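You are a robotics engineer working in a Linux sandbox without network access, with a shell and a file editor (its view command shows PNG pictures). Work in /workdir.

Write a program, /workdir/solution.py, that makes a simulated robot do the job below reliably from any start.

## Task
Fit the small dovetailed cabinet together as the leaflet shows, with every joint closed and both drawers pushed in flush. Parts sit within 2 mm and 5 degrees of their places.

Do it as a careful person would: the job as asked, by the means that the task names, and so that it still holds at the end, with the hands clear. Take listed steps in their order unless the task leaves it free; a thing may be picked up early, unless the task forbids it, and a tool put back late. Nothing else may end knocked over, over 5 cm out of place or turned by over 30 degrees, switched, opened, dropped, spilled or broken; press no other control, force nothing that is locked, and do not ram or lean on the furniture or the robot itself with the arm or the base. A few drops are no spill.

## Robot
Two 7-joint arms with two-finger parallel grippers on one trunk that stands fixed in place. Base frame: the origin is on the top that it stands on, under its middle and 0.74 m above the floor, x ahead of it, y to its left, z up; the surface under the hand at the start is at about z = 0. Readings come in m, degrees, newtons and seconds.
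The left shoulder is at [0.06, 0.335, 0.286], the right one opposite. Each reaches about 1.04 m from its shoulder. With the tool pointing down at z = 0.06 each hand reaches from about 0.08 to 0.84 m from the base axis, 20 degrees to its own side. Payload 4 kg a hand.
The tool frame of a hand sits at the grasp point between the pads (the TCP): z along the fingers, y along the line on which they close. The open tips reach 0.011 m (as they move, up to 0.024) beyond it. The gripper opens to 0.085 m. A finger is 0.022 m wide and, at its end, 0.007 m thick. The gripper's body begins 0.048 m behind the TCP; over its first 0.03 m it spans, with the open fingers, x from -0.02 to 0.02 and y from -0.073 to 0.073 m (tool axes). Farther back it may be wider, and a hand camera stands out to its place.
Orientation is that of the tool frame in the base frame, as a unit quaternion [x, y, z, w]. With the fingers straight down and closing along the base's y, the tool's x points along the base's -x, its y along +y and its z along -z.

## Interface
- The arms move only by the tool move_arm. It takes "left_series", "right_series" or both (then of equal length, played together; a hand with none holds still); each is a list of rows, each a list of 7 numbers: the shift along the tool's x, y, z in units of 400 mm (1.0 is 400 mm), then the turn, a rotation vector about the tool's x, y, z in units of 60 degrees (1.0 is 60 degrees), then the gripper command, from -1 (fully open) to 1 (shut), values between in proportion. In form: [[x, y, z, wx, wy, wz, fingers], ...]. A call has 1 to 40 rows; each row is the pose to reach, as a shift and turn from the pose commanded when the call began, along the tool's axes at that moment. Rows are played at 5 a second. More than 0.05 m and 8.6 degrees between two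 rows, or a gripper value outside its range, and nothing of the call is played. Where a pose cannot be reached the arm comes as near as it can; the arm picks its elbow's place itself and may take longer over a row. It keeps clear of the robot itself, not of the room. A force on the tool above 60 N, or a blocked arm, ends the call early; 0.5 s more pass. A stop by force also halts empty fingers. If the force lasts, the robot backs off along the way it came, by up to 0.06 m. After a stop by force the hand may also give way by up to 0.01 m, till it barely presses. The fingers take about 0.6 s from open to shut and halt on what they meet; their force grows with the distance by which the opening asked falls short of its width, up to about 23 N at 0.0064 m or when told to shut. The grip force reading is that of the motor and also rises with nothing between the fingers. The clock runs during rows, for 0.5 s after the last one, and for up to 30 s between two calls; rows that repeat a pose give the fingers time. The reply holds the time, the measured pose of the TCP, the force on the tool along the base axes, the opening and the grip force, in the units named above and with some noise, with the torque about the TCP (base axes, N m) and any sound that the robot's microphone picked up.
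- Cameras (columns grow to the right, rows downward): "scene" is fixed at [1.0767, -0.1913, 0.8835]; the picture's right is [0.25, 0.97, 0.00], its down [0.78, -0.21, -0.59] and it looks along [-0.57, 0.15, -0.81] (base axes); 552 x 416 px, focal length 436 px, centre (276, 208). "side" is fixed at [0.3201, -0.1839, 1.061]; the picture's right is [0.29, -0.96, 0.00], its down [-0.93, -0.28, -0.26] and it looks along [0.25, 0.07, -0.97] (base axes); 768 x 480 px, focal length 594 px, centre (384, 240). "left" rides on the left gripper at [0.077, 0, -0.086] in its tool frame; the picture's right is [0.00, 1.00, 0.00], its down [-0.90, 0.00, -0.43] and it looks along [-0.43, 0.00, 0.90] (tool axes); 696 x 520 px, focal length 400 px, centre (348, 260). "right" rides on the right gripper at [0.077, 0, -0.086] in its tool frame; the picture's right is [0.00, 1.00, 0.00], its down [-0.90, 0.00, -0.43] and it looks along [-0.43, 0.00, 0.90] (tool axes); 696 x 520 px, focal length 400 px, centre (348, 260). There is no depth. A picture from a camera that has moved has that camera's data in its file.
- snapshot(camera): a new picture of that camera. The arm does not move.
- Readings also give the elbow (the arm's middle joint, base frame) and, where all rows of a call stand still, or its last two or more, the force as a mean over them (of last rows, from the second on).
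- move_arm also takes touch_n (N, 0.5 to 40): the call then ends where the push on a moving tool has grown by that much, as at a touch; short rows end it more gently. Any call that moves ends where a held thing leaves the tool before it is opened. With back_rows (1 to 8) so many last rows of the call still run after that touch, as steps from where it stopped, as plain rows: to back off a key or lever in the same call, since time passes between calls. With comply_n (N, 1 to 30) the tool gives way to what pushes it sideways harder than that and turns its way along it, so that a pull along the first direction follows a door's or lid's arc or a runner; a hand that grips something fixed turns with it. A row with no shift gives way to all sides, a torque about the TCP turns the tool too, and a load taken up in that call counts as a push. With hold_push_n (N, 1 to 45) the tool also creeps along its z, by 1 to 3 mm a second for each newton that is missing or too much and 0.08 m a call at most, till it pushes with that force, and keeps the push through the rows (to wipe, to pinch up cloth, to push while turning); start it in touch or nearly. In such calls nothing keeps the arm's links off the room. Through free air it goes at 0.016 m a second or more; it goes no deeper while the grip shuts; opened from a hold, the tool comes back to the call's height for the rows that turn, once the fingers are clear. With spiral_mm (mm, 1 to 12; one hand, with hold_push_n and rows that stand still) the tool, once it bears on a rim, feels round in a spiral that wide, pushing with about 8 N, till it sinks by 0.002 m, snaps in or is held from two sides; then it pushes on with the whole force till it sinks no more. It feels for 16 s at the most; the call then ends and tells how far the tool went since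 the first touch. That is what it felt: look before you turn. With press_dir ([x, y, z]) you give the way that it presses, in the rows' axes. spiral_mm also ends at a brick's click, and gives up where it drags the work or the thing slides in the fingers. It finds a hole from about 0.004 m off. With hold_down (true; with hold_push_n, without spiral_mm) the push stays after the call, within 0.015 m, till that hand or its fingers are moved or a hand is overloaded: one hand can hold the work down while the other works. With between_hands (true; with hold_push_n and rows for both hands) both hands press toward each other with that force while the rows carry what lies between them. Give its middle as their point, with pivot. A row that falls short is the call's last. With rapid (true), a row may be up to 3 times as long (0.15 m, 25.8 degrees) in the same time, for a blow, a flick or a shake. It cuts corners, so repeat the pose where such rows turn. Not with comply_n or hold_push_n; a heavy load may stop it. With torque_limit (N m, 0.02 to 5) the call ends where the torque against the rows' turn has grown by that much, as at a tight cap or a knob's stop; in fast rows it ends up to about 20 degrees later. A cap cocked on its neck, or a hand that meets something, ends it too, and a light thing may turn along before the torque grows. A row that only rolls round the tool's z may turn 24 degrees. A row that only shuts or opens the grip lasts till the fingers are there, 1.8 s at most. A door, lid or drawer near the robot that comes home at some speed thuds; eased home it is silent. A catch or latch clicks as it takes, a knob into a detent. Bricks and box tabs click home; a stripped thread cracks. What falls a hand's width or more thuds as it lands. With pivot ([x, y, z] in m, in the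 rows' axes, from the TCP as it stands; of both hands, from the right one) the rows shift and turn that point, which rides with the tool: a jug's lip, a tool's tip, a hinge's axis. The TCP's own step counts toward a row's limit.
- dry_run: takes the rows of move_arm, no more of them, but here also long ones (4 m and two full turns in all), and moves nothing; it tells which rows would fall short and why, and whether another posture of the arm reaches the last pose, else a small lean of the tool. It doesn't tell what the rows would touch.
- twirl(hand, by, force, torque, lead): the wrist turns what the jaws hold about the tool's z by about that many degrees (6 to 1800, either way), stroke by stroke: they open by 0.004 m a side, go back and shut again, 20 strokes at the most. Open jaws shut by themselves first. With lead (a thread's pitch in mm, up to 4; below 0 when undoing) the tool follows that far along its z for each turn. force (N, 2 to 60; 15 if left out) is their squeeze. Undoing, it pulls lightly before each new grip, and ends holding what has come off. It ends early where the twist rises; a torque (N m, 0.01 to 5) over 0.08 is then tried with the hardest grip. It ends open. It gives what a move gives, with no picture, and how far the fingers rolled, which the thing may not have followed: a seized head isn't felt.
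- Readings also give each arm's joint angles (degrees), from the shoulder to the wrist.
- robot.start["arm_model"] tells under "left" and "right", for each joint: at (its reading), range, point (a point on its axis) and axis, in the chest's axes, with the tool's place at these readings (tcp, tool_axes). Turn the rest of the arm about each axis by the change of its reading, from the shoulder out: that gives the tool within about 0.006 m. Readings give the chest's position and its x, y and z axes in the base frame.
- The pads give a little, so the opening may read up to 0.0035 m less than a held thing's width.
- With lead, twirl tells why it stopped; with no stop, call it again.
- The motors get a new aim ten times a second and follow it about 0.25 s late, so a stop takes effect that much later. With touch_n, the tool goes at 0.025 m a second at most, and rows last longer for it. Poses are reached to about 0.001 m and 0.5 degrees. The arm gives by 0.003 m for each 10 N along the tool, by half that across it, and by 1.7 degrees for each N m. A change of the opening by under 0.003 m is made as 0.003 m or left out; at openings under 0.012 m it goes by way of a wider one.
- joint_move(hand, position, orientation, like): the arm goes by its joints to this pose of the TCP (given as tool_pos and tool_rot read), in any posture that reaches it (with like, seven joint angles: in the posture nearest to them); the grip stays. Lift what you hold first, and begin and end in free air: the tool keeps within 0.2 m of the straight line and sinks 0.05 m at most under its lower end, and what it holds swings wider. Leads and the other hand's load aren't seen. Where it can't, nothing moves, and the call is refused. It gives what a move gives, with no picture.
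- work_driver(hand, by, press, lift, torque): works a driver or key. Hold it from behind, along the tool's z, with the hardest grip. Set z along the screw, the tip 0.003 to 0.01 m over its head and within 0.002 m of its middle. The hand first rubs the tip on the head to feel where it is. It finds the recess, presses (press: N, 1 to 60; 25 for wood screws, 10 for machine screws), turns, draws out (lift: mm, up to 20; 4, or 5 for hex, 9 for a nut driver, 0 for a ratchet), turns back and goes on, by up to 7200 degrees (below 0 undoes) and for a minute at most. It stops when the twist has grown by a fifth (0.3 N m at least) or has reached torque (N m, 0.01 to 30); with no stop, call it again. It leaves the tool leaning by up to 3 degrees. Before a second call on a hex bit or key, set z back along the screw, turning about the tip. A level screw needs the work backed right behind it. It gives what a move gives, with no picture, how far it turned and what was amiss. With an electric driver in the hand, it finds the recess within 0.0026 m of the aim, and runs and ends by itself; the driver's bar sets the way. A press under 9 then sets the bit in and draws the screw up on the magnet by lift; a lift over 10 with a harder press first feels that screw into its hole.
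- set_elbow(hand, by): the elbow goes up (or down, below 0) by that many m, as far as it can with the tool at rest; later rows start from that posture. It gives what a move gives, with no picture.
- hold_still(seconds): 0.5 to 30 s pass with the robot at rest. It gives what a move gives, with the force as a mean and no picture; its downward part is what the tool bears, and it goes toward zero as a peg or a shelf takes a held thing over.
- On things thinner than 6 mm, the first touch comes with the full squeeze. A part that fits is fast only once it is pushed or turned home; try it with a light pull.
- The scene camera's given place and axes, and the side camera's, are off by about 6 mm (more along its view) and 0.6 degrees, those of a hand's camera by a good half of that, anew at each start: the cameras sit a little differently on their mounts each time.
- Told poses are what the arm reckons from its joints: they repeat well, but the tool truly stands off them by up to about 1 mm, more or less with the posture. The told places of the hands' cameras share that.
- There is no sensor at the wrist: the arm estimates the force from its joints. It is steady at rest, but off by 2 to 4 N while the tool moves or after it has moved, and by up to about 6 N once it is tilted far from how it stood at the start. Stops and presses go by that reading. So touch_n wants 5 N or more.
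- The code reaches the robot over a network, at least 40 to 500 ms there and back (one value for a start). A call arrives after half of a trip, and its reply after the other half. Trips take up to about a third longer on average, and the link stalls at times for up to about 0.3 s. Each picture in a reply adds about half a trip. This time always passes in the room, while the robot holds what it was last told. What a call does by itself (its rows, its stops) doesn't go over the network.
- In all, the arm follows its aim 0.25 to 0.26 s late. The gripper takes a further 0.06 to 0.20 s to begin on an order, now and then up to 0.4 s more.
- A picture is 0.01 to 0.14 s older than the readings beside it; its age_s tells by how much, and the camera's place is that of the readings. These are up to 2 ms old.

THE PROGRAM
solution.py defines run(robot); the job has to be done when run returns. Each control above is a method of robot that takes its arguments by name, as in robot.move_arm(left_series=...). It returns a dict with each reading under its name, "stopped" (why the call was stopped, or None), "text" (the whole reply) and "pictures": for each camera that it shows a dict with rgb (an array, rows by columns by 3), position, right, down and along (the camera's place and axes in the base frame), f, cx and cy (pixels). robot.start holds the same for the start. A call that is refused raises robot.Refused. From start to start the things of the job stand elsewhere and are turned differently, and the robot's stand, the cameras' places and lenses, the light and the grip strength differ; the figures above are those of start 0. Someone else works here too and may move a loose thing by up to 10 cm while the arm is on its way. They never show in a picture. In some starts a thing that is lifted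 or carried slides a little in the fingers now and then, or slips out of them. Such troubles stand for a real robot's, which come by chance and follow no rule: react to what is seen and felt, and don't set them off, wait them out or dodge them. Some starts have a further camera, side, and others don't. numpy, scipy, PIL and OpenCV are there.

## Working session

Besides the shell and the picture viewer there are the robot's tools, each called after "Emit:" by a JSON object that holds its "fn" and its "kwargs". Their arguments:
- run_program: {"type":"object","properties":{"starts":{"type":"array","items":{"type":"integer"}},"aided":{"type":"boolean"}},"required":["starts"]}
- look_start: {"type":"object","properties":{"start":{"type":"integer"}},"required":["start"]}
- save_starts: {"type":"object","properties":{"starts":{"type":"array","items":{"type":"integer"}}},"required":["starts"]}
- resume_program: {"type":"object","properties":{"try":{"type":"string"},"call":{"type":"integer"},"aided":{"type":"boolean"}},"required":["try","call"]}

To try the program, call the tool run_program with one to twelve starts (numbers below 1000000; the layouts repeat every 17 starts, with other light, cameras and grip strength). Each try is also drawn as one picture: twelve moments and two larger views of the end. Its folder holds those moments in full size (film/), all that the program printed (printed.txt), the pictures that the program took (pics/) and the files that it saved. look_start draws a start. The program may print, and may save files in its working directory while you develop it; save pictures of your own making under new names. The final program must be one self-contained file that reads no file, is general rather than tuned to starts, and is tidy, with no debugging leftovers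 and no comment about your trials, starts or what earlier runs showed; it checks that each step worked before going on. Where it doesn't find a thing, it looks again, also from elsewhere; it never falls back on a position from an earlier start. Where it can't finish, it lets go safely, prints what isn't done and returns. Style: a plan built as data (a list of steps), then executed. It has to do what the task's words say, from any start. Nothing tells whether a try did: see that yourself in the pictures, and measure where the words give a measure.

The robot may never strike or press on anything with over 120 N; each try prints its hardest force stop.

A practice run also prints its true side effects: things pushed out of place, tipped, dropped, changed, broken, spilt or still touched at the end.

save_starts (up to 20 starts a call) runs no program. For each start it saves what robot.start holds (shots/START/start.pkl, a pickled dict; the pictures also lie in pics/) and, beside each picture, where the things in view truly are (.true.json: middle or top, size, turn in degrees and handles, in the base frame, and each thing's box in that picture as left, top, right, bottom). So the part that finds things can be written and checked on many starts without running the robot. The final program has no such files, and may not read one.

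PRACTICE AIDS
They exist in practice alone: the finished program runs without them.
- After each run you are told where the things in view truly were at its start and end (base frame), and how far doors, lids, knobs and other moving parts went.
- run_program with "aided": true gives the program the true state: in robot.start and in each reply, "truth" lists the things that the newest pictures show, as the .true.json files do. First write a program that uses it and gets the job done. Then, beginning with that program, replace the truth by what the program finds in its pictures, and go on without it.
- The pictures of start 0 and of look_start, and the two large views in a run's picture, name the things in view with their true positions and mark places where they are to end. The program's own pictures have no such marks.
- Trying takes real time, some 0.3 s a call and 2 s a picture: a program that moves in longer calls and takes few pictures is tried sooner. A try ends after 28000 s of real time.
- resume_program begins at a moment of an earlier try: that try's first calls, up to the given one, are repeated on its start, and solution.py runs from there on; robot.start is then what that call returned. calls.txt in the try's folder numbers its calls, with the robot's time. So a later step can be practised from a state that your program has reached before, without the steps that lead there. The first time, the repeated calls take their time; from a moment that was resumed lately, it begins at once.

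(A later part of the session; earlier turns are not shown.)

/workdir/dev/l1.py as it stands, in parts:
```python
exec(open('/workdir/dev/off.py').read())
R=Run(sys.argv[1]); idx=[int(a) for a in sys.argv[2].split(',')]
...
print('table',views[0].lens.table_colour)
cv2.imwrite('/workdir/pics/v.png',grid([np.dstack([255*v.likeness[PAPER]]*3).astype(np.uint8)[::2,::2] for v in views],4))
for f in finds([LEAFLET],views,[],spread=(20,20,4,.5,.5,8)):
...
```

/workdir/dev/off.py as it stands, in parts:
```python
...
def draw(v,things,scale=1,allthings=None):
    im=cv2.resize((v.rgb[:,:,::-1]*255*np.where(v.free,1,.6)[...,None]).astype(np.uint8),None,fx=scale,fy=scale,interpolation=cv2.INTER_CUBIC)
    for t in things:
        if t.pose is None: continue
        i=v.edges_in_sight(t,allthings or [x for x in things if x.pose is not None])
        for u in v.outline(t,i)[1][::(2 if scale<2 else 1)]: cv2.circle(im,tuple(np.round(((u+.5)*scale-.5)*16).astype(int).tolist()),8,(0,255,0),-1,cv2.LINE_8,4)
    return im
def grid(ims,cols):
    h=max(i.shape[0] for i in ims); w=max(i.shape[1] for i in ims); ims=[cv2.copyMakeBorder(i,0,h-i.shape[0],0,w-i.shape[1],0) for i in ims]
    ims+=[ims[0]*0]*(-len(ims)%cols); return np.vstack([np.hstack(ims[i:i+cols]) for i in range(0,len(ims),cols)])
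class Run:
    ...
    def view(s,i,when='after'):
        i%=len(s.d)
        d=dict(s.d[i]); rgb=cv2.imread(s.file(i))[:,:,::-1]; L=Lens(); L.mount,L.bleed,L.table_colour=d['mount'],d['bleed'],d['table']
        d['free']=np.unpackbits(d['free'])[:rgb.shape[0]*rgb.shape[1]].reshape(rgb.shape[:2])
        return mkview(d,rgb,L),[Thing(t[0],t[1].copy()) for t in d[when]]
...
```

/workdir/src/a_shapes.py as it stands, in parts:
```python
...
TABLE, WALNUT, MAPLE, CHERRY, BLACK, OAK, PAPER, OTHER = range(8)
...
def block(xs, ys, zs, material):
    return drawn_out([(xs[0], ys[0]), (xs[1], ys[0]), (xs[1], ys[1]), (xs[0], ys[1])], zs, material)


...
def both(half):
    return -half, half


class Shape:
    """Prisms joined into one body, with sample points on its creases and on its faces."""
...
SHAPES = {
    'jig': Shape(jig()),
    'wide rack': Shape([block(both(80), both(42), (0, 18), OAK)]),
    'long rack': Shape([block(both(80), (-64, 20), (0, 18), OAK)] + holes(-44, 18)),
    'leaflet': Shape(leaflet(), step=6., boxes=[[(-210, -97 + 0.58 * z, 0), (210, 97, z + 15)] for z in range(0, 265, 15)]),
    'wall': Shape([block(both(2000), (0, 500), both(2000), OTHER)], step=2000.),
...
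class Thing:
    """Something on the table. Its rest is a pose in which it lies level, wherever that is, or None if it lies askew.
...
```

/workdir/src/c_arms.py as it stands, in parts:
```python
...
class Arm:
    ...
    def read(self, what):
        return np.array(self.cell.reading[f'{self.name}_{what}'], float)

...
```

```bash
cd /workdir && sed -n 199,211p runs/020_start118/log.txt | cut -c1-150; sed -n 251,545p runs/020_start118/log.txt | grep -E "=====|observe|lag|STOP|SEATED|INSPECT|Trouble|PICK|REFOUND|hunt" | cut -c1-260 | sed -e 's/jig \[.*\] grade/g/'
```

```text
     hunt 0.57 [-0.17  0.17  0.09]
     hunt 0.58 [-0.22  0.23  0.1 ]
     observe rel [-65.09   0.18  24.79   0.07  -0.06  -0.31] grip [-3.8   0.25 27.62] jig [343.89  70.21   0.54  -0.04   0.12 -90.56] grade 0.56 0.73
     lag -0.1
  #141 r move_  [345.1 135.1  66.8] F [-0.3 -3.3  2.7] w 59.9 t 286   
  #142 r move_  [345.2 135.   66.8] F [ 0.7 -1.7 -2.6] w 59.9 t 287   
  #143 r move_  [345.2 135.   66.8] F [ 0.8 -1.6 -2.9] w 72.5 t 288   
  #144 r move_  [345.  123.6 131.4] F [-0.6  0.  -1.7] w 72.5 t 291   
  #145 r look 39 
SEATED side [-0.14 -0.26  0.34 -0.    0.07  0.03] 0.81
===== fit ('back panel',)
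PICK back panel right cost 34 w 4 open 24 lean 10 grip [-2.  0. 23.] at [420. 300.  29.] 
  #146 r move_  [344.8 123.5 131.1] F [-0.7 -0.1 -1.7] w 24.4 t 294   
===== fit ('back panel',)
PICK back panel right cost 41 w 4 open 24 lean 0 grip [22.  0. 22.] at [416. 300.  28.] 
     hunt 0.78 [ 0.48  1.05 -2.04]
     hunt 0.76 [ 1.8   0.24 -2.24]
     observe rel [ 0.65 21.66 82.32  0.    0.07 -0.03] grip [22.42  0.26 21.51] g 0.75 0.76
     hunt 0.74 [ 0.15  0.32 -0.74]
     hunt 0.76 [ 2.56 11.03  6.28]
     observe rel [ 0.27 22.14 68.2  -0.04  0.26 -0.11] grip [22.48  0.28 21.47] g 0.73 0.73
     hunt 0.77 [ 0.18  0.42 -0.8 ]
     hunt 0.74 [ 1.99 -2.08  0.82]
     observe rel [-0.15 21.92 61.82  0.17 -0.12 -0.12] grip [22.44  0.26 21.51] g 0.77 0.74
     lag 0.6
     hunt 0.77 [ 0.31 -0.56 -1.89]
     hunt 0.76 [ 3.11 -2.1  -2.55]
     observe rel [-0.14 21.99 55.61  0.03  0.15 -0.14] grip [22.46  0.26 21.5 ] g 0.79 0.75
     lag -0.1
     hunt 0.77 [ 0.58 -0.91 -0.81]
     hunt 0.78 [ 0.42 -1.34 -0.06]
     observe rel [-0.14 21.83 24.88  0.03  0.26 -0.02] grip [22.25  0.32 21.29] g 0.78 0.71
     lag 0.3
SEATED back panel [-0.73 -0.08  0.26 -0.26  0.08 -0.14] 0.86
===== fit ('divider',)
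PICK divider right cost 29 w 8 open 28 lean 0 grip [-0.  0. 25.] at [264. 300.  29.] 
     hunt 0.81 [ 0.24 -0.33 -0.05]
     hunt 0.82 [ 0.3  -0.41 -0.06]
     observe rel [-0.8  -5.17 74.25  0.49  0.32 -0.42] grip [-0.66  0.29 24.28] g 0.78 0.85
     hunt 0.81 [ 0.28 -0.36 -0.13]
     hunt 0.81 [ 0.27 -0.32 -0.15]
     observe rel [-0.03 -5.76 31.48 -0.04  0.23  0.13] grip [-0.65  0.29 24.29] g 0.77 0.79
     hunt 0.76 [ 0.51 -2.14  0.11]
     hunt 0.85 [ 0.92 -2.6   0.25]
     observe rel [ 0.16 -5.8  24.4  -0.07  0.23  0.12] grip [-0.62  0.3  24.32] g 0.75 0.78
     lag -0.0
SEATED divider [-0.12 -0.5   0.62  0.19  0.28 -0.1 ] 0.8
===== inspect 
INSPECT [('jig', array([ 9. , 14.2])), ('bottom', array([ 9.6, 13.1])), ('back panel', array([2., 4.])), ('side', array([25. , 27.3])), ('side', array([18.3, 22.7])), ('divider', array([5.9, 8.1]))] 1.29122547735816
     hunt 0.65 [ 5.33  4.06 -2.63]
SEATED back panel [-0.15 -0.79  0.12  0.25  0.06 -0.01] 0.5
SEATED side [-0.43  0.23  0.05  0.04  0.    0.07] 0.91
SEATED side [-0.06  0.3   0.12 -0.1   0.11  0.5 ] 0.81
SEATED divider [-0.2  -0.34  0.35  0.14  0.13  0.06] 0.71
===== fit ('back panel',)
REFOUND back panel [370.7   67.74  39.24   9.02  -8.61 -90.36] True
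PICK back panel right cost 42 w 4 open 24 lean 11 grip [-22.   0.  22.] at [371.  68.  39.] 
Trouble: the fingers did not close on the back panel.
===== recover 
INSPECT [('jig', array([ 8.7, 14.6])), ('bottom', array([ 9.6, 14. ])), ('side', array([18. , 23.2])), ('side', array([25.5, 30.2])), ('divider', array([2.8, 7. ]))] 1.137569006343688
SEATED side [-0.28  0.13 -0.12 -0.06 -0.27 -0.  ] 0.79
SEATED side [0.19 0.16 0.26 0.03 0.2  0.04] 0.84
     hunt 0.68 [ 2.21  0.18 -0.51]
SEATED divider [ 0.27 -2.65 -0.38  0.46 -0.23  0.47] 0.68
===== fit ('back panel',)
PICK back panel right cost 31 w 4 open 24 lean 9 grip [22.  0. 22.] at [370.  70.  41.] 
     hunt 0.78 [ 0.19 -0.06 -0.8 ]
     hunt 0.77 [-0.11 -0.73  0.34]
     observe rel [ 0.42 21.07 82.13 -0.16 -0.28  0.05] grip [21.37  0.3  23.92] g 0.68 0.29
     hunt 0.83 [-0.02 -0.38  0.1 ]
     hunt 0.82 [ 1.78 -1.2  -0.56]
     observe rel [-0.48 22.16 69.25  0.16 -0.22 -0.03] grip [21.35  0.29 23.96] g 0.77 0.34
  #284 r move_ {'touch_n': 9} [367.6  50.2 106.7] F [-0.4 -0.5  0.9] w 3.9 t 550 STOP stopped in row 7 (right hand): the force on the tool changed by as much as was asked; the commanded pose now l  
     hunt 0.83 [ 1.05 -1.86 -2.19]
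     observe rel [-2.28 22.19 70.56  0.16 -1.26  0.19] grip [21.87  0.32 22.79] g 0.83 0.37
     lag 10.6
     observe rel [-2.26 22.16 70.62  0.22 -1.28  0.14] grip [21.89  0.34 22.81] g 0.82 0.37
  #288 r move_ {'touch_n': 9} [367.8  51.6 106.7] F [ 0.9  1.1 -0.5] w 3.9 t 555 STOP stopped in row 7 (right hand): the force on the tool changed by as much as was asked; the commanded pose now l  
     hunt 0.79 [ 0.16  0.6  -0.78]
     hunt 0.78 [ 1.23  2.54 -4.62]
     observe rel [-3.65 24.32 71.01  0.76  1.11  0.48] grip [21.35  0.28 22.25] g 0.74 0.31
     lag 10.9
     hunt 0.79 [ 0.14  0.5  -0.62]
     hunt 0.75 [ 2.03  3.39 -6.73]
     observe rel [-2.5  21.97 72.85  0.34  0.75 -1.2 ] grip [21.34  0.31 22.24] g 0.77 0.26
  #293 r move_ {'touch_n': 9} [368.8  46.7 106.6] F [0.3 2.2 1.4] w 3.9 t 561 STOP stopped in row 6 (right hand): the force on the tool changed by as much as was asked; the commanded pose now l  
     hunt 0.80 [ 0.18  0.43 -0.71]
     hunt 0.82 [ 1.01  0.98 -3.77]
     observe rel [-0.87 22.42 70.96 -0.1   0.15  1.92] grip [21.45  0.31 22.46] g 0.79 0.29
     lag 9.8
     hunt 0.80 [ 0.18  0.43 -0.69]
     hunt 0.83 [ 0.98  0.94 -3.7 ]
     observe rel [-0.79 22.33 70.92 -0.06  0.24  1.94] grip [21.45  0.31 22.45] g 0.79 0.32
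     observe rel [-1.08 22.22 69.7   0.05  0.07 -0.15] grip [21.48  0.27 22.53] g 0.81 0.37
     lag 8.4
     observe rel [-0.96 24.88 69.63  0.21  0.04  2.19] grip [21.48  0.27 22.54] g 0.80 0.27
Trouble: the back panel is not held so that it can go in.
===== recover 
     hunt 0.79 [-0.27 -0.62  1.1 ]
     hunt 0.78 [-0.17 -0.37  0.65]
  #306 r move_ {'touch_n': 6} [ 520.2 -310.9   42.3] F [ 0.9 -0.3 -0.4] w 3.9 t 583 STOP stopped in row 11 (right hand): the force on the tool changed by as much as was asked; the commanded pose now   
INSPECT [('jig', array([ 8.7, 15.6])), ('bottom', array([ 5.7, 17.5])), ('side', array([ 5.8, 24.7])), ('side', array([12.4, 30.8]))] 6.711490056862354
     hunt 0.73 [ 5.5   2.78 -3.67]
SEATED side [-1.75  8.23  3.48  7.2   0.02  2.62] 0.73
     hunt 0.87 [ 5.75  2.28 -3.64]
SEATED side [-1.5  -0.63  3.67  7.2   0.39  3.71] 0.86
===== fit ('side',)
SEATED side [ 0.37 -0.17  2.76 -0.67  2.2  -1.86] 0.27
Trouble: the side does not sit right.
===== recover 
```

```bash
cd /workdir && sed -n 571,709p runs/020_start112/log.txt | grep -E "=====|STOP|SEATED|INSPECT|Trouble|measure|w 6[0-9]|LENS" | cut -c1-300 | sed -e 's/array//g' | head -60; echo; sed -n 629,785p runs/020_start116/log.txt | grep -E "=====|STOP|SEATED|INSPECT|Trouble|measure|w 6[0-9]|LENS" | cut -c1-300 | sed -e 's/array//g' | head -70
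```

```text
===== inspect 
     measure jig [294.54 -30.14   0.21   0.12   0.01 -90.12] grade 0.73
INSPECT [('jig', ([ 8.2, 11.3])), ('bottom', ([5.5, 8.6])), ('side', ([11.3, 13.8])), ('side', ([11.4, 14. ])), ('divider', ([2.7, 4.4])), ('top', ([20. , 24.3])), ('drawer', ([ 6.9, 11.5])), ('drawer', ([ 6.2, 11.6])), ('handle', ([ 9.2, 10.7])), ('back 
SEATED side [-0.02  0.15  0.1   0.13 -0.1  -0.04] 0.82
SEATED side [-0.58  0.1   0.33  0.36  0.33  0.5 ] 0.82
SEATED divider [-0.13 -0.43  0.19 -0.11  0.02  0.02] 0.65
SEATED top [ 0.1  -0.26  0.16 -0.12  0.05  0.07] 0.83
SEATED drawer [-0.63 -0.78  0.22 -0.08  0.22  0.12] 0.6
SEATED drawer [-0.33 -0.77  0.14 -0.21  0.2  -0.18] 0.55
SEATED handle [ 0.25 -0.05  0.22  0.18  0.08  0.39] 0.86
===== square 
  #357 r move_  [294.4  28.4  69.1] F [-0.6 -0.3  0.1] w 67.9 t 813   
  #358 r move_  [294.4  28.4  69.1] F [-0.7 -0.3  0.1] w 63.9 t 815   
  #359 r move_  [294.6  28.2  69.9] F [-0.3  0.1  0.2] w 60.1 t 817   
     measure jig [294.6  -29.94   0.28   0.2   -0.1  -90.13] grade 0.75
INSPECT [('jig', ([ 8.5, 11.3])), ('bottom', ([4.3, 6.8])), ('side', ([11.9, 13.8])), ('side', ([10.7, 13.5])), ('divider', ([2.9, 4.4])), ('top', ([19.8, 24.3])), ('drawer', ([ 6.7, 11.6])), ('drawer', ([5.3, 9.9])), ('handle', ([ 9.1, 10.7])), ('back pa
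SEATED side [ 0.19  0.37 -0.19  0.35 -0.09 -0.09] 0.85
SEATED side [-0.57 -0.05  0.22  0.42  0.28  0.33] 0.82
SEATED divider [-0.14 -0.69  0.26 -0.02  0.04  0.02] 0.66
SEATED top [ 0.22 -0.31  0.16 -0.08 -0.    0.03] 0.83
SEATED drawer [-0.54 -1.24  0.34 -0.15  0.22 -0.52] 0.6
SEATED drawer [-0.71 -0.9   0.6  -1.09 -0.04  0.04] 0.6
SEATED handle [ 0.22 -0.2   0.32  0.25  0.05  0.37] 0.86
Trouble: the cabinet is not square in the jig.
===== recover 
     measure jig [294.56 -29.93   0.3    0.16  -0.06 -90.14] grade 0.75
INSPECT [('jig', ([ 8.4, 11.3])), ('bottom', ([4.2, 6.8])), ('side', ([11.9, 13.8])), ('side', ([11.7, 14.2])), ('divider', ([2.9, 4.4])), ('top', ([19.8, 24.3])), ('drawer', ([ 6.6, 11.6])), ('drawer', ([5. , 9.5])), ('handle', ([ 9.1, 10.7])), ('back pa
SEATED side [ 0.2   0.38 -0.22  0.37 -0.13 -0.04] 0.86
SEATED side [-0.53 -0.16  0.2   0.39  0.22  0.25] 0.83
SEATED divider [-0.1  -0.74  0.27 -0.04  0.03  0.04] 0.67
SEATED top [ 0.18 -0.3   0.14 -0.06 -0.04  0.03] 0.82
SEATED drawer [-0.49 -1.35  0.38 -0.1   0.15 -0.57] 0.58
SEATED drawer [-0.69 -0.88  0.59 -1.1  -0.04  0.13] 0.58
SEATED handle [ 0.22 -0.16  0.3   0.26  0.07  0.41] 0.87
===== square 
  #376 r move_  [294.4  27.9  69.3] F [-0.6 -0.3  0.8] w 68.5 t 864   
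  #377 r move_  [294.4  27.9  69.3] F [-0.8 -0.3  0.8] w 64.5 t 866   
  #378 r move_  [294.5  28.   69.4] F [-1.2 -0.5  0.1] w 60.1 t 868   
     measure jig [294.42 -30.23   0.29   0.18  -0.03 -90.06] grade 0.71
INSPECT [('jig', ([ 7.9, 11.1])), ('bottom', ([4.4, 6.9])), ('side', ([11.8, 13.8])), ('side', ([11.9, 14.4])), ('divider', ([3.4, 4.4])), ('top', ([20.2, 24.3])), ('drawer', ([ 7.1, 11.6])), ('drawer', ([4.7, 9.2])), ('handle', ([ 9.1, 10.7])), ('back pa
SEATED side [ 0.08  0.18 -0.08  0.35 -0.14 -0.03] 0.86
SEATED side [-0.64 -0.2   0.14  0.31  0.23  0.58] 0.82
SEATED divider [-0.1  -0.67  0.2   0.27  0.02  0.04] 0.78
SEATED top [ 0.43 -0.41  0.27 -0.13  0.1   0.08] 0.84
SEATED drawer [-0.6  -0.99  0.77 -1.14  0.2   0.  ] 0.67
SEATED drawer [-0.34 -0.59  0.42 -0.32 -0.07  1.  ] 0.57
SEATED handle [ 0.23 -0.17  0.34  0.21  0.1   0.44] 0.86
Trouble: the cabinet is not square in the jig.
===== recover 
     measure jig [294.42 -30.22   0.28   0.15  -0.04 -90.09] grade 0.70
INSPECT [('jig', ([ 7.8, 11.1])), ('bottom', ([6.7, 9.6])), ('side', ([11.8, 13.8])), ('side', ([12. , 14.5])), ('divider', ([3.6, 4.5])), ('top', ([20.3, 24.3])), ('drawer', ([ 7.4, 11.6])), ('drawer', ([ 6.1, 11.3])), ('handle', ([ 9.1, 10.7])), ('back 
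SEATED side [ 0.08  0.18 -0.07  0.31 -0.14 -0.05] 0.86
SEATED side [-0.75 -0.1   0.02  0.24  0.23  0.68] 0.83
SEATED divider [ 0.05 -0.65  0.19  0.28  0.1   0.11] 0.82
SEATED top [ 0.34 -0.45  0.29 -0.12 -0.   -0.02] 0.85
SEATED drawer [-0.75 -0.84  0.81 -0.97  0.21 -0.27] 0.63
SEATED drawer [ 0.18 -0.69  0.58 -0.58  0.12  0.9 ] 0.61
SEATED handle [ 0.23 -0.12  0.32  0.19  0.08  0.41] 0.86
===== square 
  #395 r move_  [294.2  27.7  69.6] F [-0.3 -0.1  0.1] w 68.5 t 915   

===== inspect 
===== square 
  #379 l move_  [247.3 -87.   68.9] F [-0.5  0.4  1. ] w 68.4 t 684   
  #380 l move_  [245.6 -87.2  69.2] F [-2.   0.7  1.7] w 64.9 t 686   
  #381 l move_  [244.5 -87.3  70.1] F [-4.6  0.7  3.4] w 60.1 t 687   
     measure jig [244.38 -30.38  -0.16  -0.25  -0.35 -87.92] grade 0.76
INSPECT [('jig', ([ 7.9, 10.4])), ('bottom', ([6.8, 8.4])), ('side', ([12.3, 13.6])), ('side', ([12.5, 13.7])), ('divider', ([3.5, 4.7])), ('back panel', ([0. , 0.5])), ('top', ([17.9, 25.9])), ('drawer', ([ 6.5, 11.2])), ('drawer', ([4.8, 8.3])), ('handl
SEATED side [ 0.52  0.23  0.21  0.03 -0.52 -0.71] 0.91
SEATED side [ 0.31  1.12 -0.42  0.04 -0.46 -0.61] 0.92
SEATED divider [-0.03  0.37 -0.13  0.01 -0.42  0.24] 0.75
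SEATED top [-0.19 -0.2   0.12 -0.01 -0.51 -0.77] 0.72
SEATED drawer [-0.03  0.17  0.41 -0.17 -0.28 -1.33] 0.59
SEATED drawer [ 0.54 -0.09 -0.26 -0.15 -0.24  1.04] 0.59
SEATED handle [-0.5   0.13  0.07  0.17 -0.21  0.18] 0.87
Trouble: the cabinet is not square in the jig.
===== recover 
===== square 
  #392 l move_  [246.4 -87.8  69.3] F [0.8 0.  2.9] w 68.4 t 712   
  #393 l move_  [246.  -87.9  69.5] F [-0.8  0.1  3.9] w 64.5 t 713   
  #394 l move_  [244.3 -88.1  69.6] F [-4.1 -1.7  4. ] w 60.1 t 715   
     measure jig [244.33 -30.17  -0.59  -0.22  -0.37 -88.05] grade 0.76
INSPECT [('jig', ([ 8.2, 10.8])), ('bottom', ([5.9, 7.8])), ('side', ([12.5, 13.5])), ('side', ([12.3, 13.5])), ('divider', ([3.5, 4.4])), ('back panel', ([0. , 0.5])), ('top', ([18.8, 24.6])), ('drawer', ([ 6.8, 10.8])), ('drawer', ([4.8, 8.3])), ('handl
SEATED side [ 0.57  0.07  0.21 -0.09 -0.44 -0.84] 0.93
SEATED side [ 0.46  1.53 -0.67  0.12 -0.39 -0.81] 0.93
SEATED divider [-0.07  0.44 -0.53 -0.04 -0.27  0.24] 0.68
SEATED top [-0.15 -0.14  0.06  0.02 -0.29 -0.5 ] 0.78
SEATED drawer [-0.04  1.13 -0.09  0.12 -0.32 -1.09] 0.72
SEATED drawer [ 0.62 -0.38 -0.88  0.17 -0.27  0.8 ] 0.58
SEATED handle [-0.52  0.16  0.05  0.16 -0.19  0.14] 0.87
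Trouble: the cabinet is not square in the jig.
===== recover 
===== square 
  #405 l move_  [246.1 -87.3  68.5] F [ 2.7 -0.1  0.9] w 68.4 t 741   
  #406 l move_  [246.1 -87.3  68.6] F [ 2.7 -0.1  1. ] w 64.5 t 742   
  #407 l move_  [244.7 -87.1  69.2] F [ 1.8 -1.6  0.3] w 60.1 t 744   
     measure jig [244.12 -30.15  -0.29  -0.3   -0.38 -88.01] grade 0.76
INSPECT [('jig', ([ 8.3, 10.9])), ('bottom', ([5.4, 7.3])), ('side', ([12.1, 13. ])), ('side', ([12.2, 13.5])), ('divider', ([3.4, 4.2])), ('back panel', ([0. , 0.5])), ('top', ([17.6, 25.4])), ('drawer', ([5.2, 8.1])), ('drawer', ([5.8, 9.2])), ('handle'
SEATED side [ 0.41 -0.41  0.42 -0.08 -0.3  -0.83] 0.93
SEATED side [ 0.43  1.67 -0.64 -0.03 -0.64 -0.87] 0.93
SEATED divider [ 0.07  0.58 -0.26 -0.   -0.62  0.33] 0.66
SEATED top [-0.02  0.06  0.07  0.08 -0.29 -0.21] 0.72
SEATED drawer [ 0.32 -0.66  0.25 -0.28 -0.48 -1.28] 0.64
SEATED drawer [ 0.73  0.02 -0.27 -0.23 -0.47  0.22] 0.67
SEATED handle [-0.52  0.1   0.08  0.16 -0.22  0.04] 0.87
Trouble: the cabinet is not square in the jig.
===== recover 
     measure jig [244.11 -30.12  -0.35  -0.25  -0.4  -88.05] grade 0.76
INSPECT [('jig', ([ 8.3, 10.9])), ('bottom', ([5.7, 7.2])), ('side', ([12.3, 13.1])), ('side', ([12.2, 13.5])), ('divider', ([3.3, 4.2])), ('back panel', ([0. , 0.5])), ('top', ([17.6, 24.5])), ('drawer', ([ 6.8, 10.8])), ('drawer', ([ 6.8, 10.2])), ('han
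SEATED side [ 0.43 -0.42  0.32 -0.12 -0.27 -0.97] 0.94
SEATED side [ 0.37  1.85 -0.65 -0.01 -0.6  -0.93] 0.93
SEATED divider [-0.05  0.67 -0.32  0.   -0.47  0.29] 0.71
SEATED top [-0.1   0.    0.07  0.09 -0.33 -0.32] 0.73
SEATED drawer [-0.16  0.9   0.4  -0.24 -0.48 -0.94] 0.68
SEATED drawer [ 0.41  0.15 -0.44 -0.12 -0.2   0.21] 0.65
SEATED handle [-0.49  0.07  0.1   0.11 -0.23 -0.  ] 0.87
===== square 
  #422 l move_  [246.2 -86.9  69. ] F [2.5 0.1 0.1] w 68.4 t 774   
  #423 l move_  [246.2 -86.9  69. ] F [2.5 0.2 0. ] w 64.5 t 776   
  #424 l move_  [244.9 -87.1  69.5] F [ 0.4 -0.2  3.2] w 60.1 t 777   
     measure jig [244.24 -30.04  -0.42  -0.31  -0.43 -88.08] grade 0.76
INSPECT [('jig', ([ 8.1, 10.8])), ('bottom', ([5.3, 7.4])), ('side', ([12.8, 13.6])), ('side', ([12.3, 13.5])), ('divider', ([3.2, 4.6])), ('back panel', ([0. , 0.5])), ('top', ([17.5, 24.5])), ('drawer', ([6.2, 9. ])), ('drawer', ([6.2, 9.9])), ('handle'
SEATED side [ 0.47 -0.55  0.44  0.01 -0.44 -1.1 ] 0.94
SEATED side [ 0.33  1.95 -0.66  0.07 -0.47 -1.01] 0.93
SEATED divider [-0.1   0.62 -0.4  -0.01 -0.51  0.28] 0.64
SEATED top [-0.21 -0.05 -0.   -0.05 -0.49 -0.64] 0.71
SEATED drawer [-0.25  0.95  0.06 -0.01 -0.61 -0.65] 0.74
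SEATED drawer [ 0.51  0.22 -0.53 -0.06 -0.31  0.32] 0.57
SEATED handle [-0.51  0.14  0.06  0.12 -0.22  0.  ] 0.87
Trouble: the cabinet is not square in the jig.
===== recover 
```

```bash
cd /workdir && sed -n 308,839p runs/020_start103/log.txt | grep -E "=====|observe|lag|STOP|SEATED|INSPECT|Trouble|PICK|REFOUND|PUSHED|PUT" | cut -c1-170 | sed -e 's/jig \[.*\] grade/g/' -e 's/stopped in row//' -e 's/the force on the tool.*//' | head -120
```

```text
===== fit ('drawer',)
PICK drawer right cost 86 w 55 open 75 lean 10 grip [-18.  -0.  16.] at [ 385. -295.   20.] 
     observe rel [ 32.6  -84.1   76.25   6.65  -0.02   0.32] grip [-18.81   0.09  16.18] g 0.71 0.72
     observe rel [ 32.72 -67.68  24.93   6.04   0.11   0.93] grip [-18.79   0.09  16.17] g 0.73 0.57
     observe rel [ 31.64 -58.4   22.63   5.96   0.17   0.26] grip [-18.77   0.1   16.18] g 0.72 0.64
     lag -0.8
     observe rel [ 31.9  -58.22  22.48   5.92   0.28   0.49] grip [-18.78   0.1   16.17] g 0.72 0.64
     lag -0.9
     observe rel [ 31.19 -55.17  23.96  -0.17  -0.25  -0.24] grip [-18.8    0.05  16.27] g 0.68 0.65
     lag 1.3
  #226 r move_ {'touch_n': 9} [123.8 -61.   58.5] F [-0.8 -1.2  2.3] w 54.9 t 414 STOP  7 (right hand): 
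     observe rel [ 32.13 -55.28  24.35  -0.22   0.16  -0.05] grip [-18.77   0.08  16.32] g 0.65 0.73
     lag 20.4
     observe rel [ 30.22 -62.01  22.82   7.37   0.23   0.25] grip [-18.73   0.13  15.85] g 0.71 0.58
Trouble: the drawer is not held so that it can go in.
===== recover 
PUTDOWN right [ 420.  -300.    19.5   -0.    -0.  -150. ]
  #240 r move_ {'touch_n': 6} [ 412.1 -286.7   38.8] F [-1.6 -0.4  0.8] w 54.9 t 442 STOP  12 (right hand): 
===== fit ('drawer',)
PICK drawer right cost 104 w 55 open 75 lean 10 grip [-17.   0.  36.] at [ 420. -300.   20.] 
  #259 r move_  [ 416.4 -291.6   64.1] F [0.3 0.2 2.8] w 0.0 t 485 STOP  2 (right hand): the held thing left the tool; the commanded pose is now the measure
Trouble: the fingers did not close on the drawer.
===== recover 
REFOUND drawer [ 441.38 -288.42   19.41    0.25   -0.29 -147.97] False
===== fit ('drawer',)
PICK drawer right cost 109 w 55 open 75 lean 20 grip [22.  0. 22.] at [ 441. -288.   19.] 
     observe rel [ 32.49 -84.44  75.77   6.12  -0.26  -0.23] grip [21.64  0.03 21.98] g 0.84 0.33
     observe rel [ 31.82 -69.14  21.94   6.14  -0.32  -1.27] grip [21.69  0.04 21.98] g 0.85 0.16
     observe rel [ 32.88 -60.54  22.7    6.13   0.15   0.81] grip [21.68  0.02 21.94] g 0.89 0.20
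     lag 1.6
     observe rel [ 33.05 -60.07  20.82   6.33   0.16   0.9 ] grip [21.68  0.02 21.94] g 0.89 0.19
     lag 1.3
     observe rel [ 32.06 -57.45  24.28  -0.34   0.07  -0.11] grip [21.63  0.06 22.02] g 0.86 0.35
     lag 3.6
     observe rel [ 32.09 -70.76  23.91   5.51   0.25   0.15] grip [21.7   0.03 21.97] g 0.86 0.83
     observe rel [ 32.54 -60.58  21.8    6.1   -0.47   0.49] grip [21.68  0.02 21.93] g 0.90 0.72
     lag 1.5
     observe rel [ 32.69 -59.51  21.35   6.09  -0.08   0.01] grip [21.7   0.03 21.87] g 0.90 0.70
     lag 0.2
     observe rel [ 31.7  -53.89  24.58   0.08   0.24  -0.28] grip [21.65  0.07 21.94] g 0.84 0.69
     lag 0.1
     observe rel [ 32.12 -35.23  24.55  -0.36   0.28  -0.14] grip [21.67  0.   22.02] g 0.66 0.72
     lag 0.4
SEATED drawer [ -0.01 -23.96  -0.28   0.2    0.5   -0.25] 0.79
===== push ('drawer',)
SEATED drawer [ 0.24 -1.95  1.1   0.15 -0.19 -0.03] 0.67
PUSHED 2.286010359210323 1.9284888726096767
SEATED drawer [ 0.39  0.25  0.39  0.01 -0.27  0.09] 0.63
PUSHED 0.40894309216551505 -0.3706518482672436
===== fit ('drawer',)
PICK drawer left cost 140 w 55 open 75 lean 20 grip [-21.   0.  21.] at [ 186. -167.   20.] 
  #354 l joint  [ 257.9 -316.4  320.6] q [ 86.  23.  10. 102.  91.   9. -67.] dq 57 w 55.2 t 696 STOP REFUSED  
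  #354 l joint  [ 257.9 -316.4  320.6] q [ 86.  23.  10. 102.  91.   9. -67.] dq 28 w 55.2 t 696 STOP REFUSED  
     observe rel [-33.38 -85.87  74.59   6.7   -0.46   0.73] grip [-21.    -0.65  21.55] g 0.63 0.67
     observe rel [-32.02 -65.93  22.91   6.06  -0.01  -0.56] grip [-21.01  -0.67  21.57] g 0.59 0.68
     observe rel [-32.03 -58.18  24.24   6.08  -0.03  -0.18] grip [-21.03  -0.71  21.58] g 0.56 0.65
     lag -1.1
     observe rel [-32.11 -58.74  23.11   7.11   0.01  -0.63] grip [-21.39  -0.61  20.98] g 0.50 0.66
     lag 0.1
     observe rel [-31.94 -54.46  23.68   4.75  -0.05  -0.4 ] grip [-21.85  -0.55  20.11] g 0.45 0.43
     lag 2.4
     observe rel [-32.73 -65.71  25.    11.92  -0.5   -0.69] grip [-21.73  -0.7   20.07] g 0.57 0.75
     observe rel [-32.38 -61.95  23.35   5.48   0.2   -0.29] grip [-21.74  -0.75  20.1 ] g 0.54 0.72
     lag 2.9
     observe rel [-32.67 -66.8   23.34   5.89   0.23  -0.43] grip [-21.78  -0.61  20.06] g 0.54 0.72
     observe rel [-31.56 -58.47  23.95   6.34  -0.13   0.72] grip [-21.76  -0.81  20.05] g 0.55 0.68
     lag -0.4
     observe rel [-32.23 -59.06  22.2    7.61  -0.05  -0.44] grip [-21.92  -0.71  19.51] g 0.46 0.73
     lag 0.5
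     observe rel [-30.67 -54.82  25.66   2.77   0.31   0.87] grip [-21.89  -0.82  18.46] g 0.49 0.62
     lag 2.2
     observe rel [-30.09 -67.89  25.21  10.56   0.16   1.94] grip [-21.79  -0.79  18.46] g 0.58 0.68
     observe rel [-32.09 -62.8   23.56   5.78  -0.18  -0.09] grip [-21.85  -0.94  18.42] g 0.55 0.69
     lag 3.6
     observe rel [-31.11 -67.31  23.33   6.29   0.06   0.94] grip [-21.82  -0.97  18.39] g 0.57 0.70
     observe rel [-32.96 -62.33  23.39   5.51   0.01  -0.6 ] grip [-21.84  -0.98  18.42] g 0.55 0.70
     lag 3.4
     observe rel [-32.8  -66.01  22.9    6.11  -0.03  -0.56] grip [-21.84  -0.95  18.38] g 0.56 0.71
     observe rel [-31.4  -62.81  23.47   5.49  -0.13  -0.16] grip [-21.84  -0.97  18.43] g 0.56 0.72
     lag 3.7
     observe rel [-31.25 -66.31  22.55   6.06  -0.     0.38] grip [-21.83  -0.96  18.4 ] g 0.56 0.73
  #406 l move_ {'touch_n': 9} [119.5   3.4  62.5] F [-1.7  0.4  1.8] w 55.2 t 780 STOP  8 (left hand): 
     observe rel [-32.2  -63.3   22.66   5.39   0.09  -0.22] grip [-21.84  -0.91  18.38] g 0.53 0.72
     lag 4.3
     observe rel [-31.99 -66.61  22.28   5.36   0.06   0.36] grip [-21.85  -0.95  18.38] g 0.54 0.73
     observe rel [-31.74 -63.18  23.27   4.95   0.19  -0.38] grip [-21.82  -0.95  18.42] g 0.54 0.75
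     lag 4.4
     observe rel [-31.29 -67.78  22.67   5.32   0.01  -0.08] grip [-21.85  -0.96  18.39] g 0.55 0.75
     observe rel [-32.31 -62.56  23.66   4.62   0.16  -0.27] grip [-21.82  -0.98  18.46] g 0.52 0.66
     lag 3.8
     observe rel [-31.71 -66.09  23.33   5.42   0.08  -0.45] grip [-21.85  -0.94  18.37] g 0.54 0.75
     observe rel [-32.43 -63.32  23.24   4.64   0.11  -0.24] grip [-21.85  -0.95  18.41] g 0.52 0.69
     lag 4.6
     observe rel [-29.82 -69.4   23.03   5.34   0.28   1.65] grip [-21.79  -0.92  18.46] g 0.52 0.57
  #426 l move_ {'touch_n': 9} [121.7   7.7  63.7] F [-1.7  0.9  0.6] w 55.2 t 808 STOP  8 (left hand): 
     observe rel [-30.82 -65.51  24.04   2.92   0.56   1.  ] grip [-21.66  -0.72  19.04] g 0.47 0.59
     lag 7.9
     observe rel [-27.5  -69.38  24.29   2.9    0.69   3.35] grip [-21.68  -0.74  19.02] g 0.49 0.58
  #431 l move_ {'touch_n': 9} [119.8  14.   63.5] F [-1.  -0.9  0.6] w 55.2 t 816 STOP  7 (left hand): 
     observe rel [-31.4  -70.98  24.18   0.73  -0.05   1.86] grip [-21.05  -0.72  19.71] g 0.58 0.58
     lag 14.5
     observe rel [-30.69 -71.09  23.58   0.7   -0.05   2.79] grip [-21.05  -0.77  19.72] g 0.56 0.58
  #435 l move_ {'touch_n': 9} [119.3  16.6  64.9] F [-1.5 -0.7  1.4] w 55.2 t 822 STOP  8 (left hand): 
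     observe rel [-32.15 -71.13  24.17  -0.42   0.     0.27] grip [-20.43  -0.84  20.77] g 0.61 0.54
     lag 14.0
     observe rel [-32.23 -71.06  23.77  -0.42   0.09   0.46] grip [-20.42  -0.9   20.76] g 0.63 0.50
  #439 l move_ {'touch_n': 9} [118.   16.   66.6] F [-0.5  0.5 -0.2] w 55.2 t 829 STOP  8 (left hand): 
     observe rel [-28.12 -72.01  25.64   0.55   0.43   0.72] grip [-20.19  -0.84  21.43] g 0.60 0.54
     lag 15.5
     observe rel [-28.64 -69.57  23.72   0.54   0.19  -0.97] grip [-20.18  -0.86  21.44] g 0.61 0.57
  #443 l move_ {'touch_n': 9} [118.1  19.3  68.7] F [ 0.1 -0.7  0.2] w 55.2 t 835 STOP  8 (left hand): 
     observe rel [-31.9  -68.84  26.27   1.27   0.53  -0.91] grip [-20.22  -0.81  21.53] g 0.53 0.49
     lag 11.4
     observe rel [-31.04 -66.36  24.14   1.95   0.3   -0.73] grip [-19.56  -0.88  22.05] g 0.68 0.49
Trouble: the drawer is not held so that it can go in.
===== recover 
PUTDOWN left [ 180.  -240.    19.5    0.     0.   -60. ]
  #454 l move_ {'touch_n': 6} [ 168.7 -245.3   49.4] F [0.7 0.  2.1] w 55.2 t 856 STOP  10 (left hand): 
REFOUND drawer [ 183.59 -237.2    14.86   -2.19   -6.11  -59.91] True
INSPECT [('jig', array([ 9.1, 13. ])), ('bottom', array([ 5.7, 13.9])), ('side', array([ 9.9, 24.1])), ('side', array([ 4.8, 13.3])), ('divider', array([0.3, 3.9])), ('ba
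```

```bash
cd /workdir && grep -H LENS runs/016_*/log.txt runs/020_*/log.txt | sed 's/runs.//; s/.log.txt:LENS//' | cut -c1-190; grep -nE "LENS|measure jig|observe" runs/020_start116/log.txt | sed -e 's/observe.*jig//' | awk 'NR%6==0' | cut -c1-120
```

```text
016_start43 right [-0.83  0.04 -1.7   0.54  0.02 -0.37] -0.13 jig [345.78  69.83   0.     0.    -0.   -89.94] bottom [ 0.02 -0.02 14.    0.   -0.    0.  ]
016_start44 right [-0.42 -3.3   3.63  0.05  0.27  0.14] -0.1 jig [294.95 -30.08   0.     0.    -0.   -90.16] bottom [ 0.03  0.   14.    0.   -0.   -0.01]
016_start45 right [ 2.07  0.18  1.53  0.28 -0.11 -0.01] -0.14 jig [295.33  69.55  -0.     0.    -0.   -89.84] bottom [ 0.07 -0.03 14.    0.   -0.    0.01]
016_start46 right [-0.83 -2.87 -1.04 -0.21 -0.03 -0.3 ] -0.11 jig [579.89  -5.07   0.    -0.     0.    -0.05] bottom [-0.03 -0.02 14.    0.    0.   -0.02]
016_start46 left [ 1.13  0.86 -5.98  0.34  0.03 -0.16] 0.05 jig [580.06  -4.56  -0.     0.     0.     0.13] bottom [-0.81 -0.   14.    0.    0.    0.08]
016_start47 right [ 0.53  0.37 -3.89  0.27  0.15 -0.35] -0.04 jig [294.5  119.22   0.     0.     0.   -89.83] bottom [-0.04  0.02 14.    0.   -0.   -0.02]
016_start48 right [ 1.26  0.9  -3.91  0.17 -0.41  0.6 ] 0.11 jig [244.8  -31.85  -0.    -0.     0.    89.18] bottom [ 0.01 -0.13 14.    0.    0.    0.03]
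016_start49 right [ 2.97 -1.08 -1.49  0.08 -0.2   0.03] -0.12 jig [244.9  -29.42  -0.     0.     0.   -90.25] bottom [ 0.05  0.01 14.    0.    0.   -0.02]
016_start51 right [-0.69  1.    2.42  0.2   0.23 -0.31] -0.04 jig [529.68  45.28  -0.    -0.    -0.     0.09] bottom [-0.02  0.01 14.    0.   -0.   -0.02]
016_start51 left [ 2.14 -1.06  2.43 -0.01 -0.32  0.29] 0.03 jig [530.6   43.96  -0.    -0.    -0.    -0.25] bottom [-0.06  0.78 14.    0.   -0.    0.04]
016_start59 right [-2.07  2.41  0.51  0.2   0.39 -0.64] -0.07 jig [580.11  -5.45   0.     0.     0.     0.57] bottom [-0.02 -0.03 14.    0.    0.   -0.03]
016_start67 right [1.88 1.88 0.2  0.16 0.06 0.34] 0.01 jig [344.59  70.29  -0.    -0.     0.   -90.53] bottom [ 0.01  0.11 14.   -0.   -0.    0.03]
016_start67 left [-1.77  2.28  1.48 -0.15 -0.38  0.03] 0.2 jig [344.57  70.35   0.     0.    -0.   -90.23] bottom [ 0.34 -1.8  14.01 -0.   -0.   -0.72]
020_start103 right [ 0.72  0.01 -0.94 -0.31 -0.22 -0.21] -0.17 jig [195.56 -30.01  -0.    -0.    -0.   -90.07] bottom [ 0.01  0.03 14.    0.   -0.    0.01]
020_start103 left [ 0.25 -1.51  1.98  0.33 -0.1   0.16] -0.0 jig [190.14 -29.85   0.     0.    -0.   -90.22] bottom [-0.47  1.41 14.01  0.02  0.02  0.14]
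020_start112 right [-0.8  -0.24  1.76 -0.05 -0.3   0.09] -0.11 jig [294.61 -30.7    0.    -0.    -0.   -90.17] bottom [ 0.01 -0.02 14.    0.   -0.   -0.01]
020_start114 right [ 4.31  0.45  4.47  0.03 -0.06  0.57] -0.16 jig [579.33  -4.67   0.     0.     0.    -0.55] bottom [-0.06 -0.01 14.    0.    0.   -0.02]
020_start114 left [-1.13 -0.48 -4.62  0.21  0.68 -0.71] -0.0 jig [580.22  -5.3   -0.    -0.     0.     0.52] bottom [ 0.21 -0.22 14.03  0.   -0.   -1.32]
020_start116 right [-1.74  0.47  2.06  0.17  0.14  0.02] -0.06 jig [244.06 -30.12   0.     0.     0.   -89.82] bottom [ 0.08  0.11 14.    0.    0.   -0.01]
020_start116 left [-2.13 -0.87 -3.65  0.36  1.02 -1.6 ] 0.01 jig [245.27 -30.58   0.     0.    -0.   -87.99] bottom [ 0.41 -5.39 14.05  0.02  0.02  0.37]
020_start118 right [-0.34 -1.66 -0.11  0.23 -0.18  0.6 ] -0.24 jig [344.26  70.08  -0.     0.     0.   -90.47] bottom [ 0.07 -0.02 14.    0.    0.    0.01]
020_start118 left [-0.5   1.76 -3.21  0.01 -0.16  0.45] -0.2 jig [343.94  70.11  -0.     0.     0.   -91.14] bottom [-0.04  0.03 14.    0.    0.   -0.02]
97:      [244.47 -30.2    0.04  -0.06   0.04 -89.83] grade 0.83 0.85
142:      [244.17 -29.83   0.57   0.34  -0.05 -89.89] grade 0.84 0.86
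177:      [244.18 -30.21   0.29   0.1    0.06 -89.84] grade 0.74 0.84
213:      [244.05 -30.02   0.32   0.13  -0.08 -89.85] grade 0.85 0.87
261:      [243.78 -30.05   0.31  -0.08   0.04 -89.82] grade 0.90 0.89
334:      [243.47 -30.98   0.02  -0.08  -0.06 -88.05] grade 0.84 0.84
361:      [243.29 -31.22  -0.01  -0.06   0.07 -88.04] grade 0.83 0.82
434:      [243.22 -28.35  -0.68  -0.13  -0.31 -87.95] grade 0.68 0.76
522:      [243.17 -27.58   0.32   0.14   0.03 -88.29] grade 0.69 0.77
597:      [245.48 -28.74  -0.08  -0.08  -0.16 -87.97] grade 0.68 0.77
732:     measure jig [244.24 -30.04  -0.42  -0.31  -0.43 -88.08] grade 0.76
867:      [244.26 -29.57   0.56   0.09   0.26 -89.86] grade 0.83 0.78
939:     measure jig [243.93 -30.08   0.01   0.11  -0.09 -89.92] grade 0.76
1010:      [244.56 -30.19   0.57   0.2    0.07 -89.73] grade 0.79 0.82
```

```bash
cd /workdir && for s in 103 116; do grep -B14 "LENS left" runs/020_start$s/log.txt | grep -E "look|hunt|move_" | cut -c1-100; done
```

```text
  #334 l move_  [561.4 328.6 754.4] F [ 0.2 -3.  -2.1] w 85.3 t 655   
  #337 l move_  [ 73.3  40.9 190.5] F [ 1.6 -1.7  0.3] w 85.3 t 662   
  #338 l look 87 
     hunt 0.50 [ 6.98 -1.39 -1.65]
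  #340 l move_  [130.7   7.1 130.4] F [ 0.2 -0.5  0.5] w 85.3 t 667   
  #341 l look 88 
     hunt 0.44 [-0.29 -0.04  0.46]
  #342 l move_  [130.7   7.1 130.4] F [ 0.1 -0.5  0.5] w 85.3 t 669   
  #343 l look 89 
     hunt 0.44 [ 0.51  3.16 -0.22]
  #174 l move_  [560.9 328.8 754.6] F [ 4.1  1.9 -0.4] w 85.1 t 276   
  #176 l move_  [185.9   3.6 231.1] F [2.1 1.1 1.3] w 85.1 t 281   
  #177 l look 52 
     hunt 0.43 [-23.3   10.23   0.11]
  #180 l move_  [249.  -31.6 105.4] F [0.6 1.  1.8] w 85.1 t 294   
  #181 l look 53 
     hunt 0.48 [-5.5  -6.98 -0.53]
  #183 l move_  [246.5 -25.  105.1] F [1.4 1.6 1.1] w 85.1 t 301   
  #184 l look 54 
     hunt 0.52 [10.5  -0.66 -0.34]
```

```bash
cd /workdir && python3 - <<'E'
exec(open('/workdir/dev/off.py').read())
ims=[]
for r,idx in (('020_start103',(87,88,89)),('020_start116',(52,53,54))):
    R=Run(r)
    for i in idx:
        v,th=R.view(i); im=draw(v,th,0.85); cv2.putText(im,str(i),(5,20),0,.7,(0,255,255),2); ims.append(im)
cv2.imwrite('/workdir/pics/v.png',grid(ims,3))
E
```

```text
(no output)
```

View /workdir/pics/v.png

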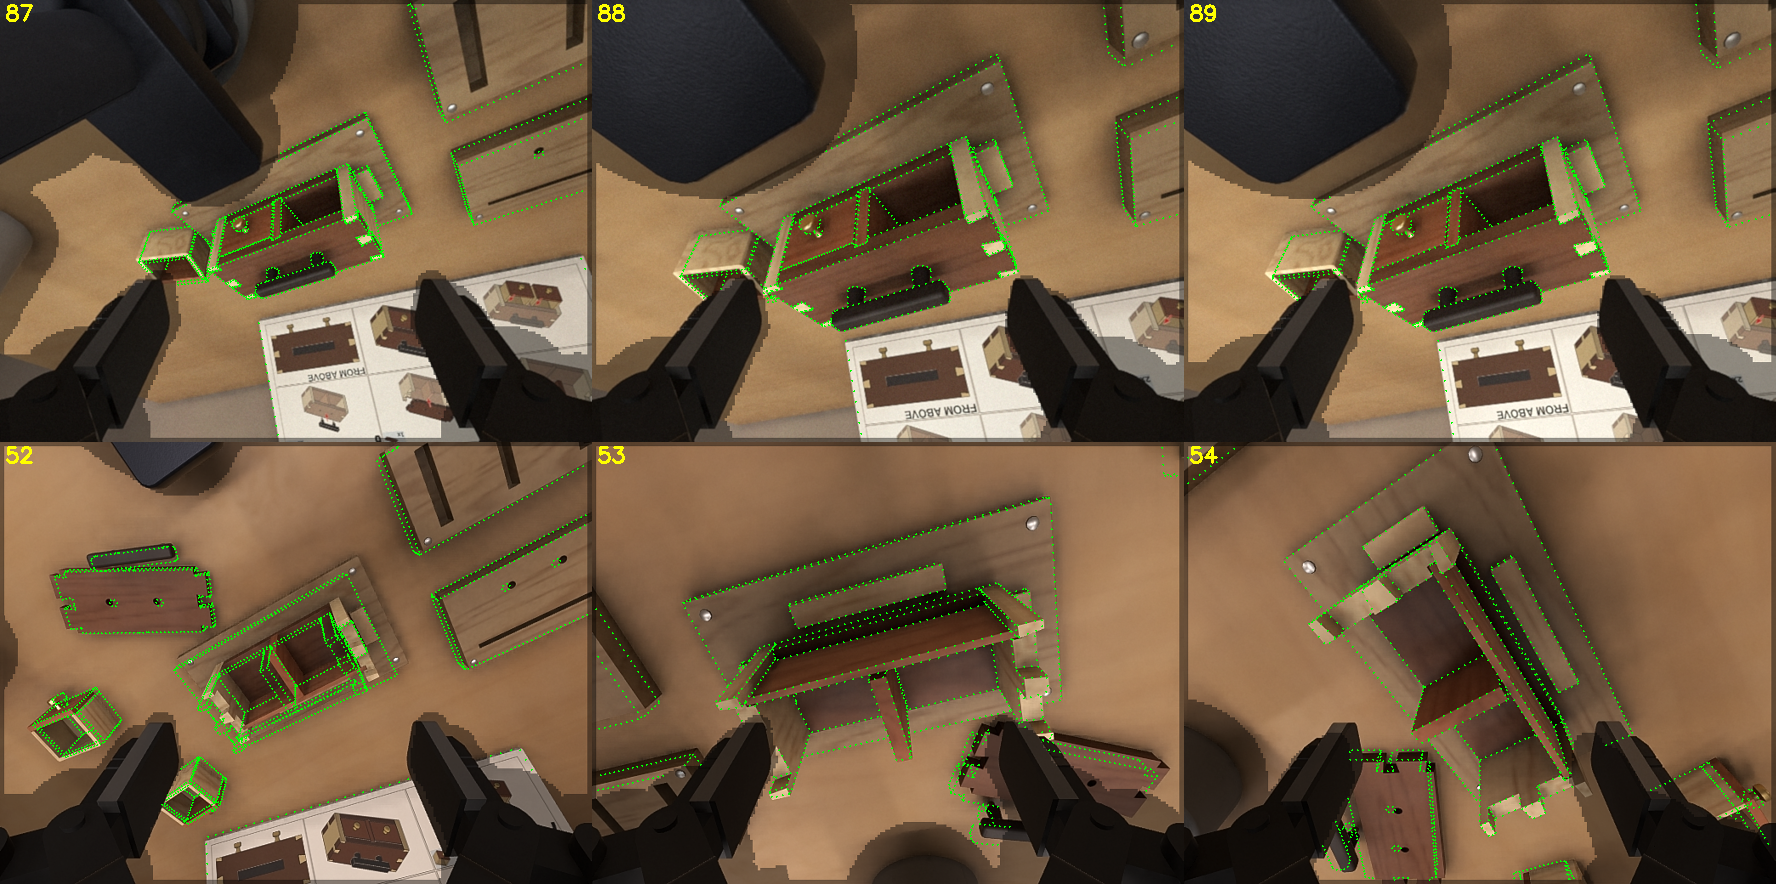

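```bash
cd /workdir && cat > dev/k1.py <<'E'
exec(open('/workdir/dev/off.py').read())
SHAPES['fingers']=Shape([block(both(11),sorted((s*42.6,s*49.6)),(-26,11),BLACK) for s in both(1)],step=1.)
ims=[]
for r in ('016_start43','016_start46','016_start49','020_start112'):
    R=Run(r); v,th=R.view(8 if 0 else 4); v.lens.mount=R.d[12]['mount']; v.range[:]=np.inf; del v.free
    if hasattr(v,'free'): pass
    v.rgb=v.rgb**.6
    im=draw(v,[Thing('fingers',v.hand)],3); ims.append(np.hstack([im[960:1500,180:680],im[960:1500,1400:1900]]))
cv2.imwrite('/workdir/pics/v.png',grid(ims,2))
E
sed -i 's/; del v.free//; /hasattr/d' dev/k1.py; python3 dev/k1.py
```

```text
(no output)
```

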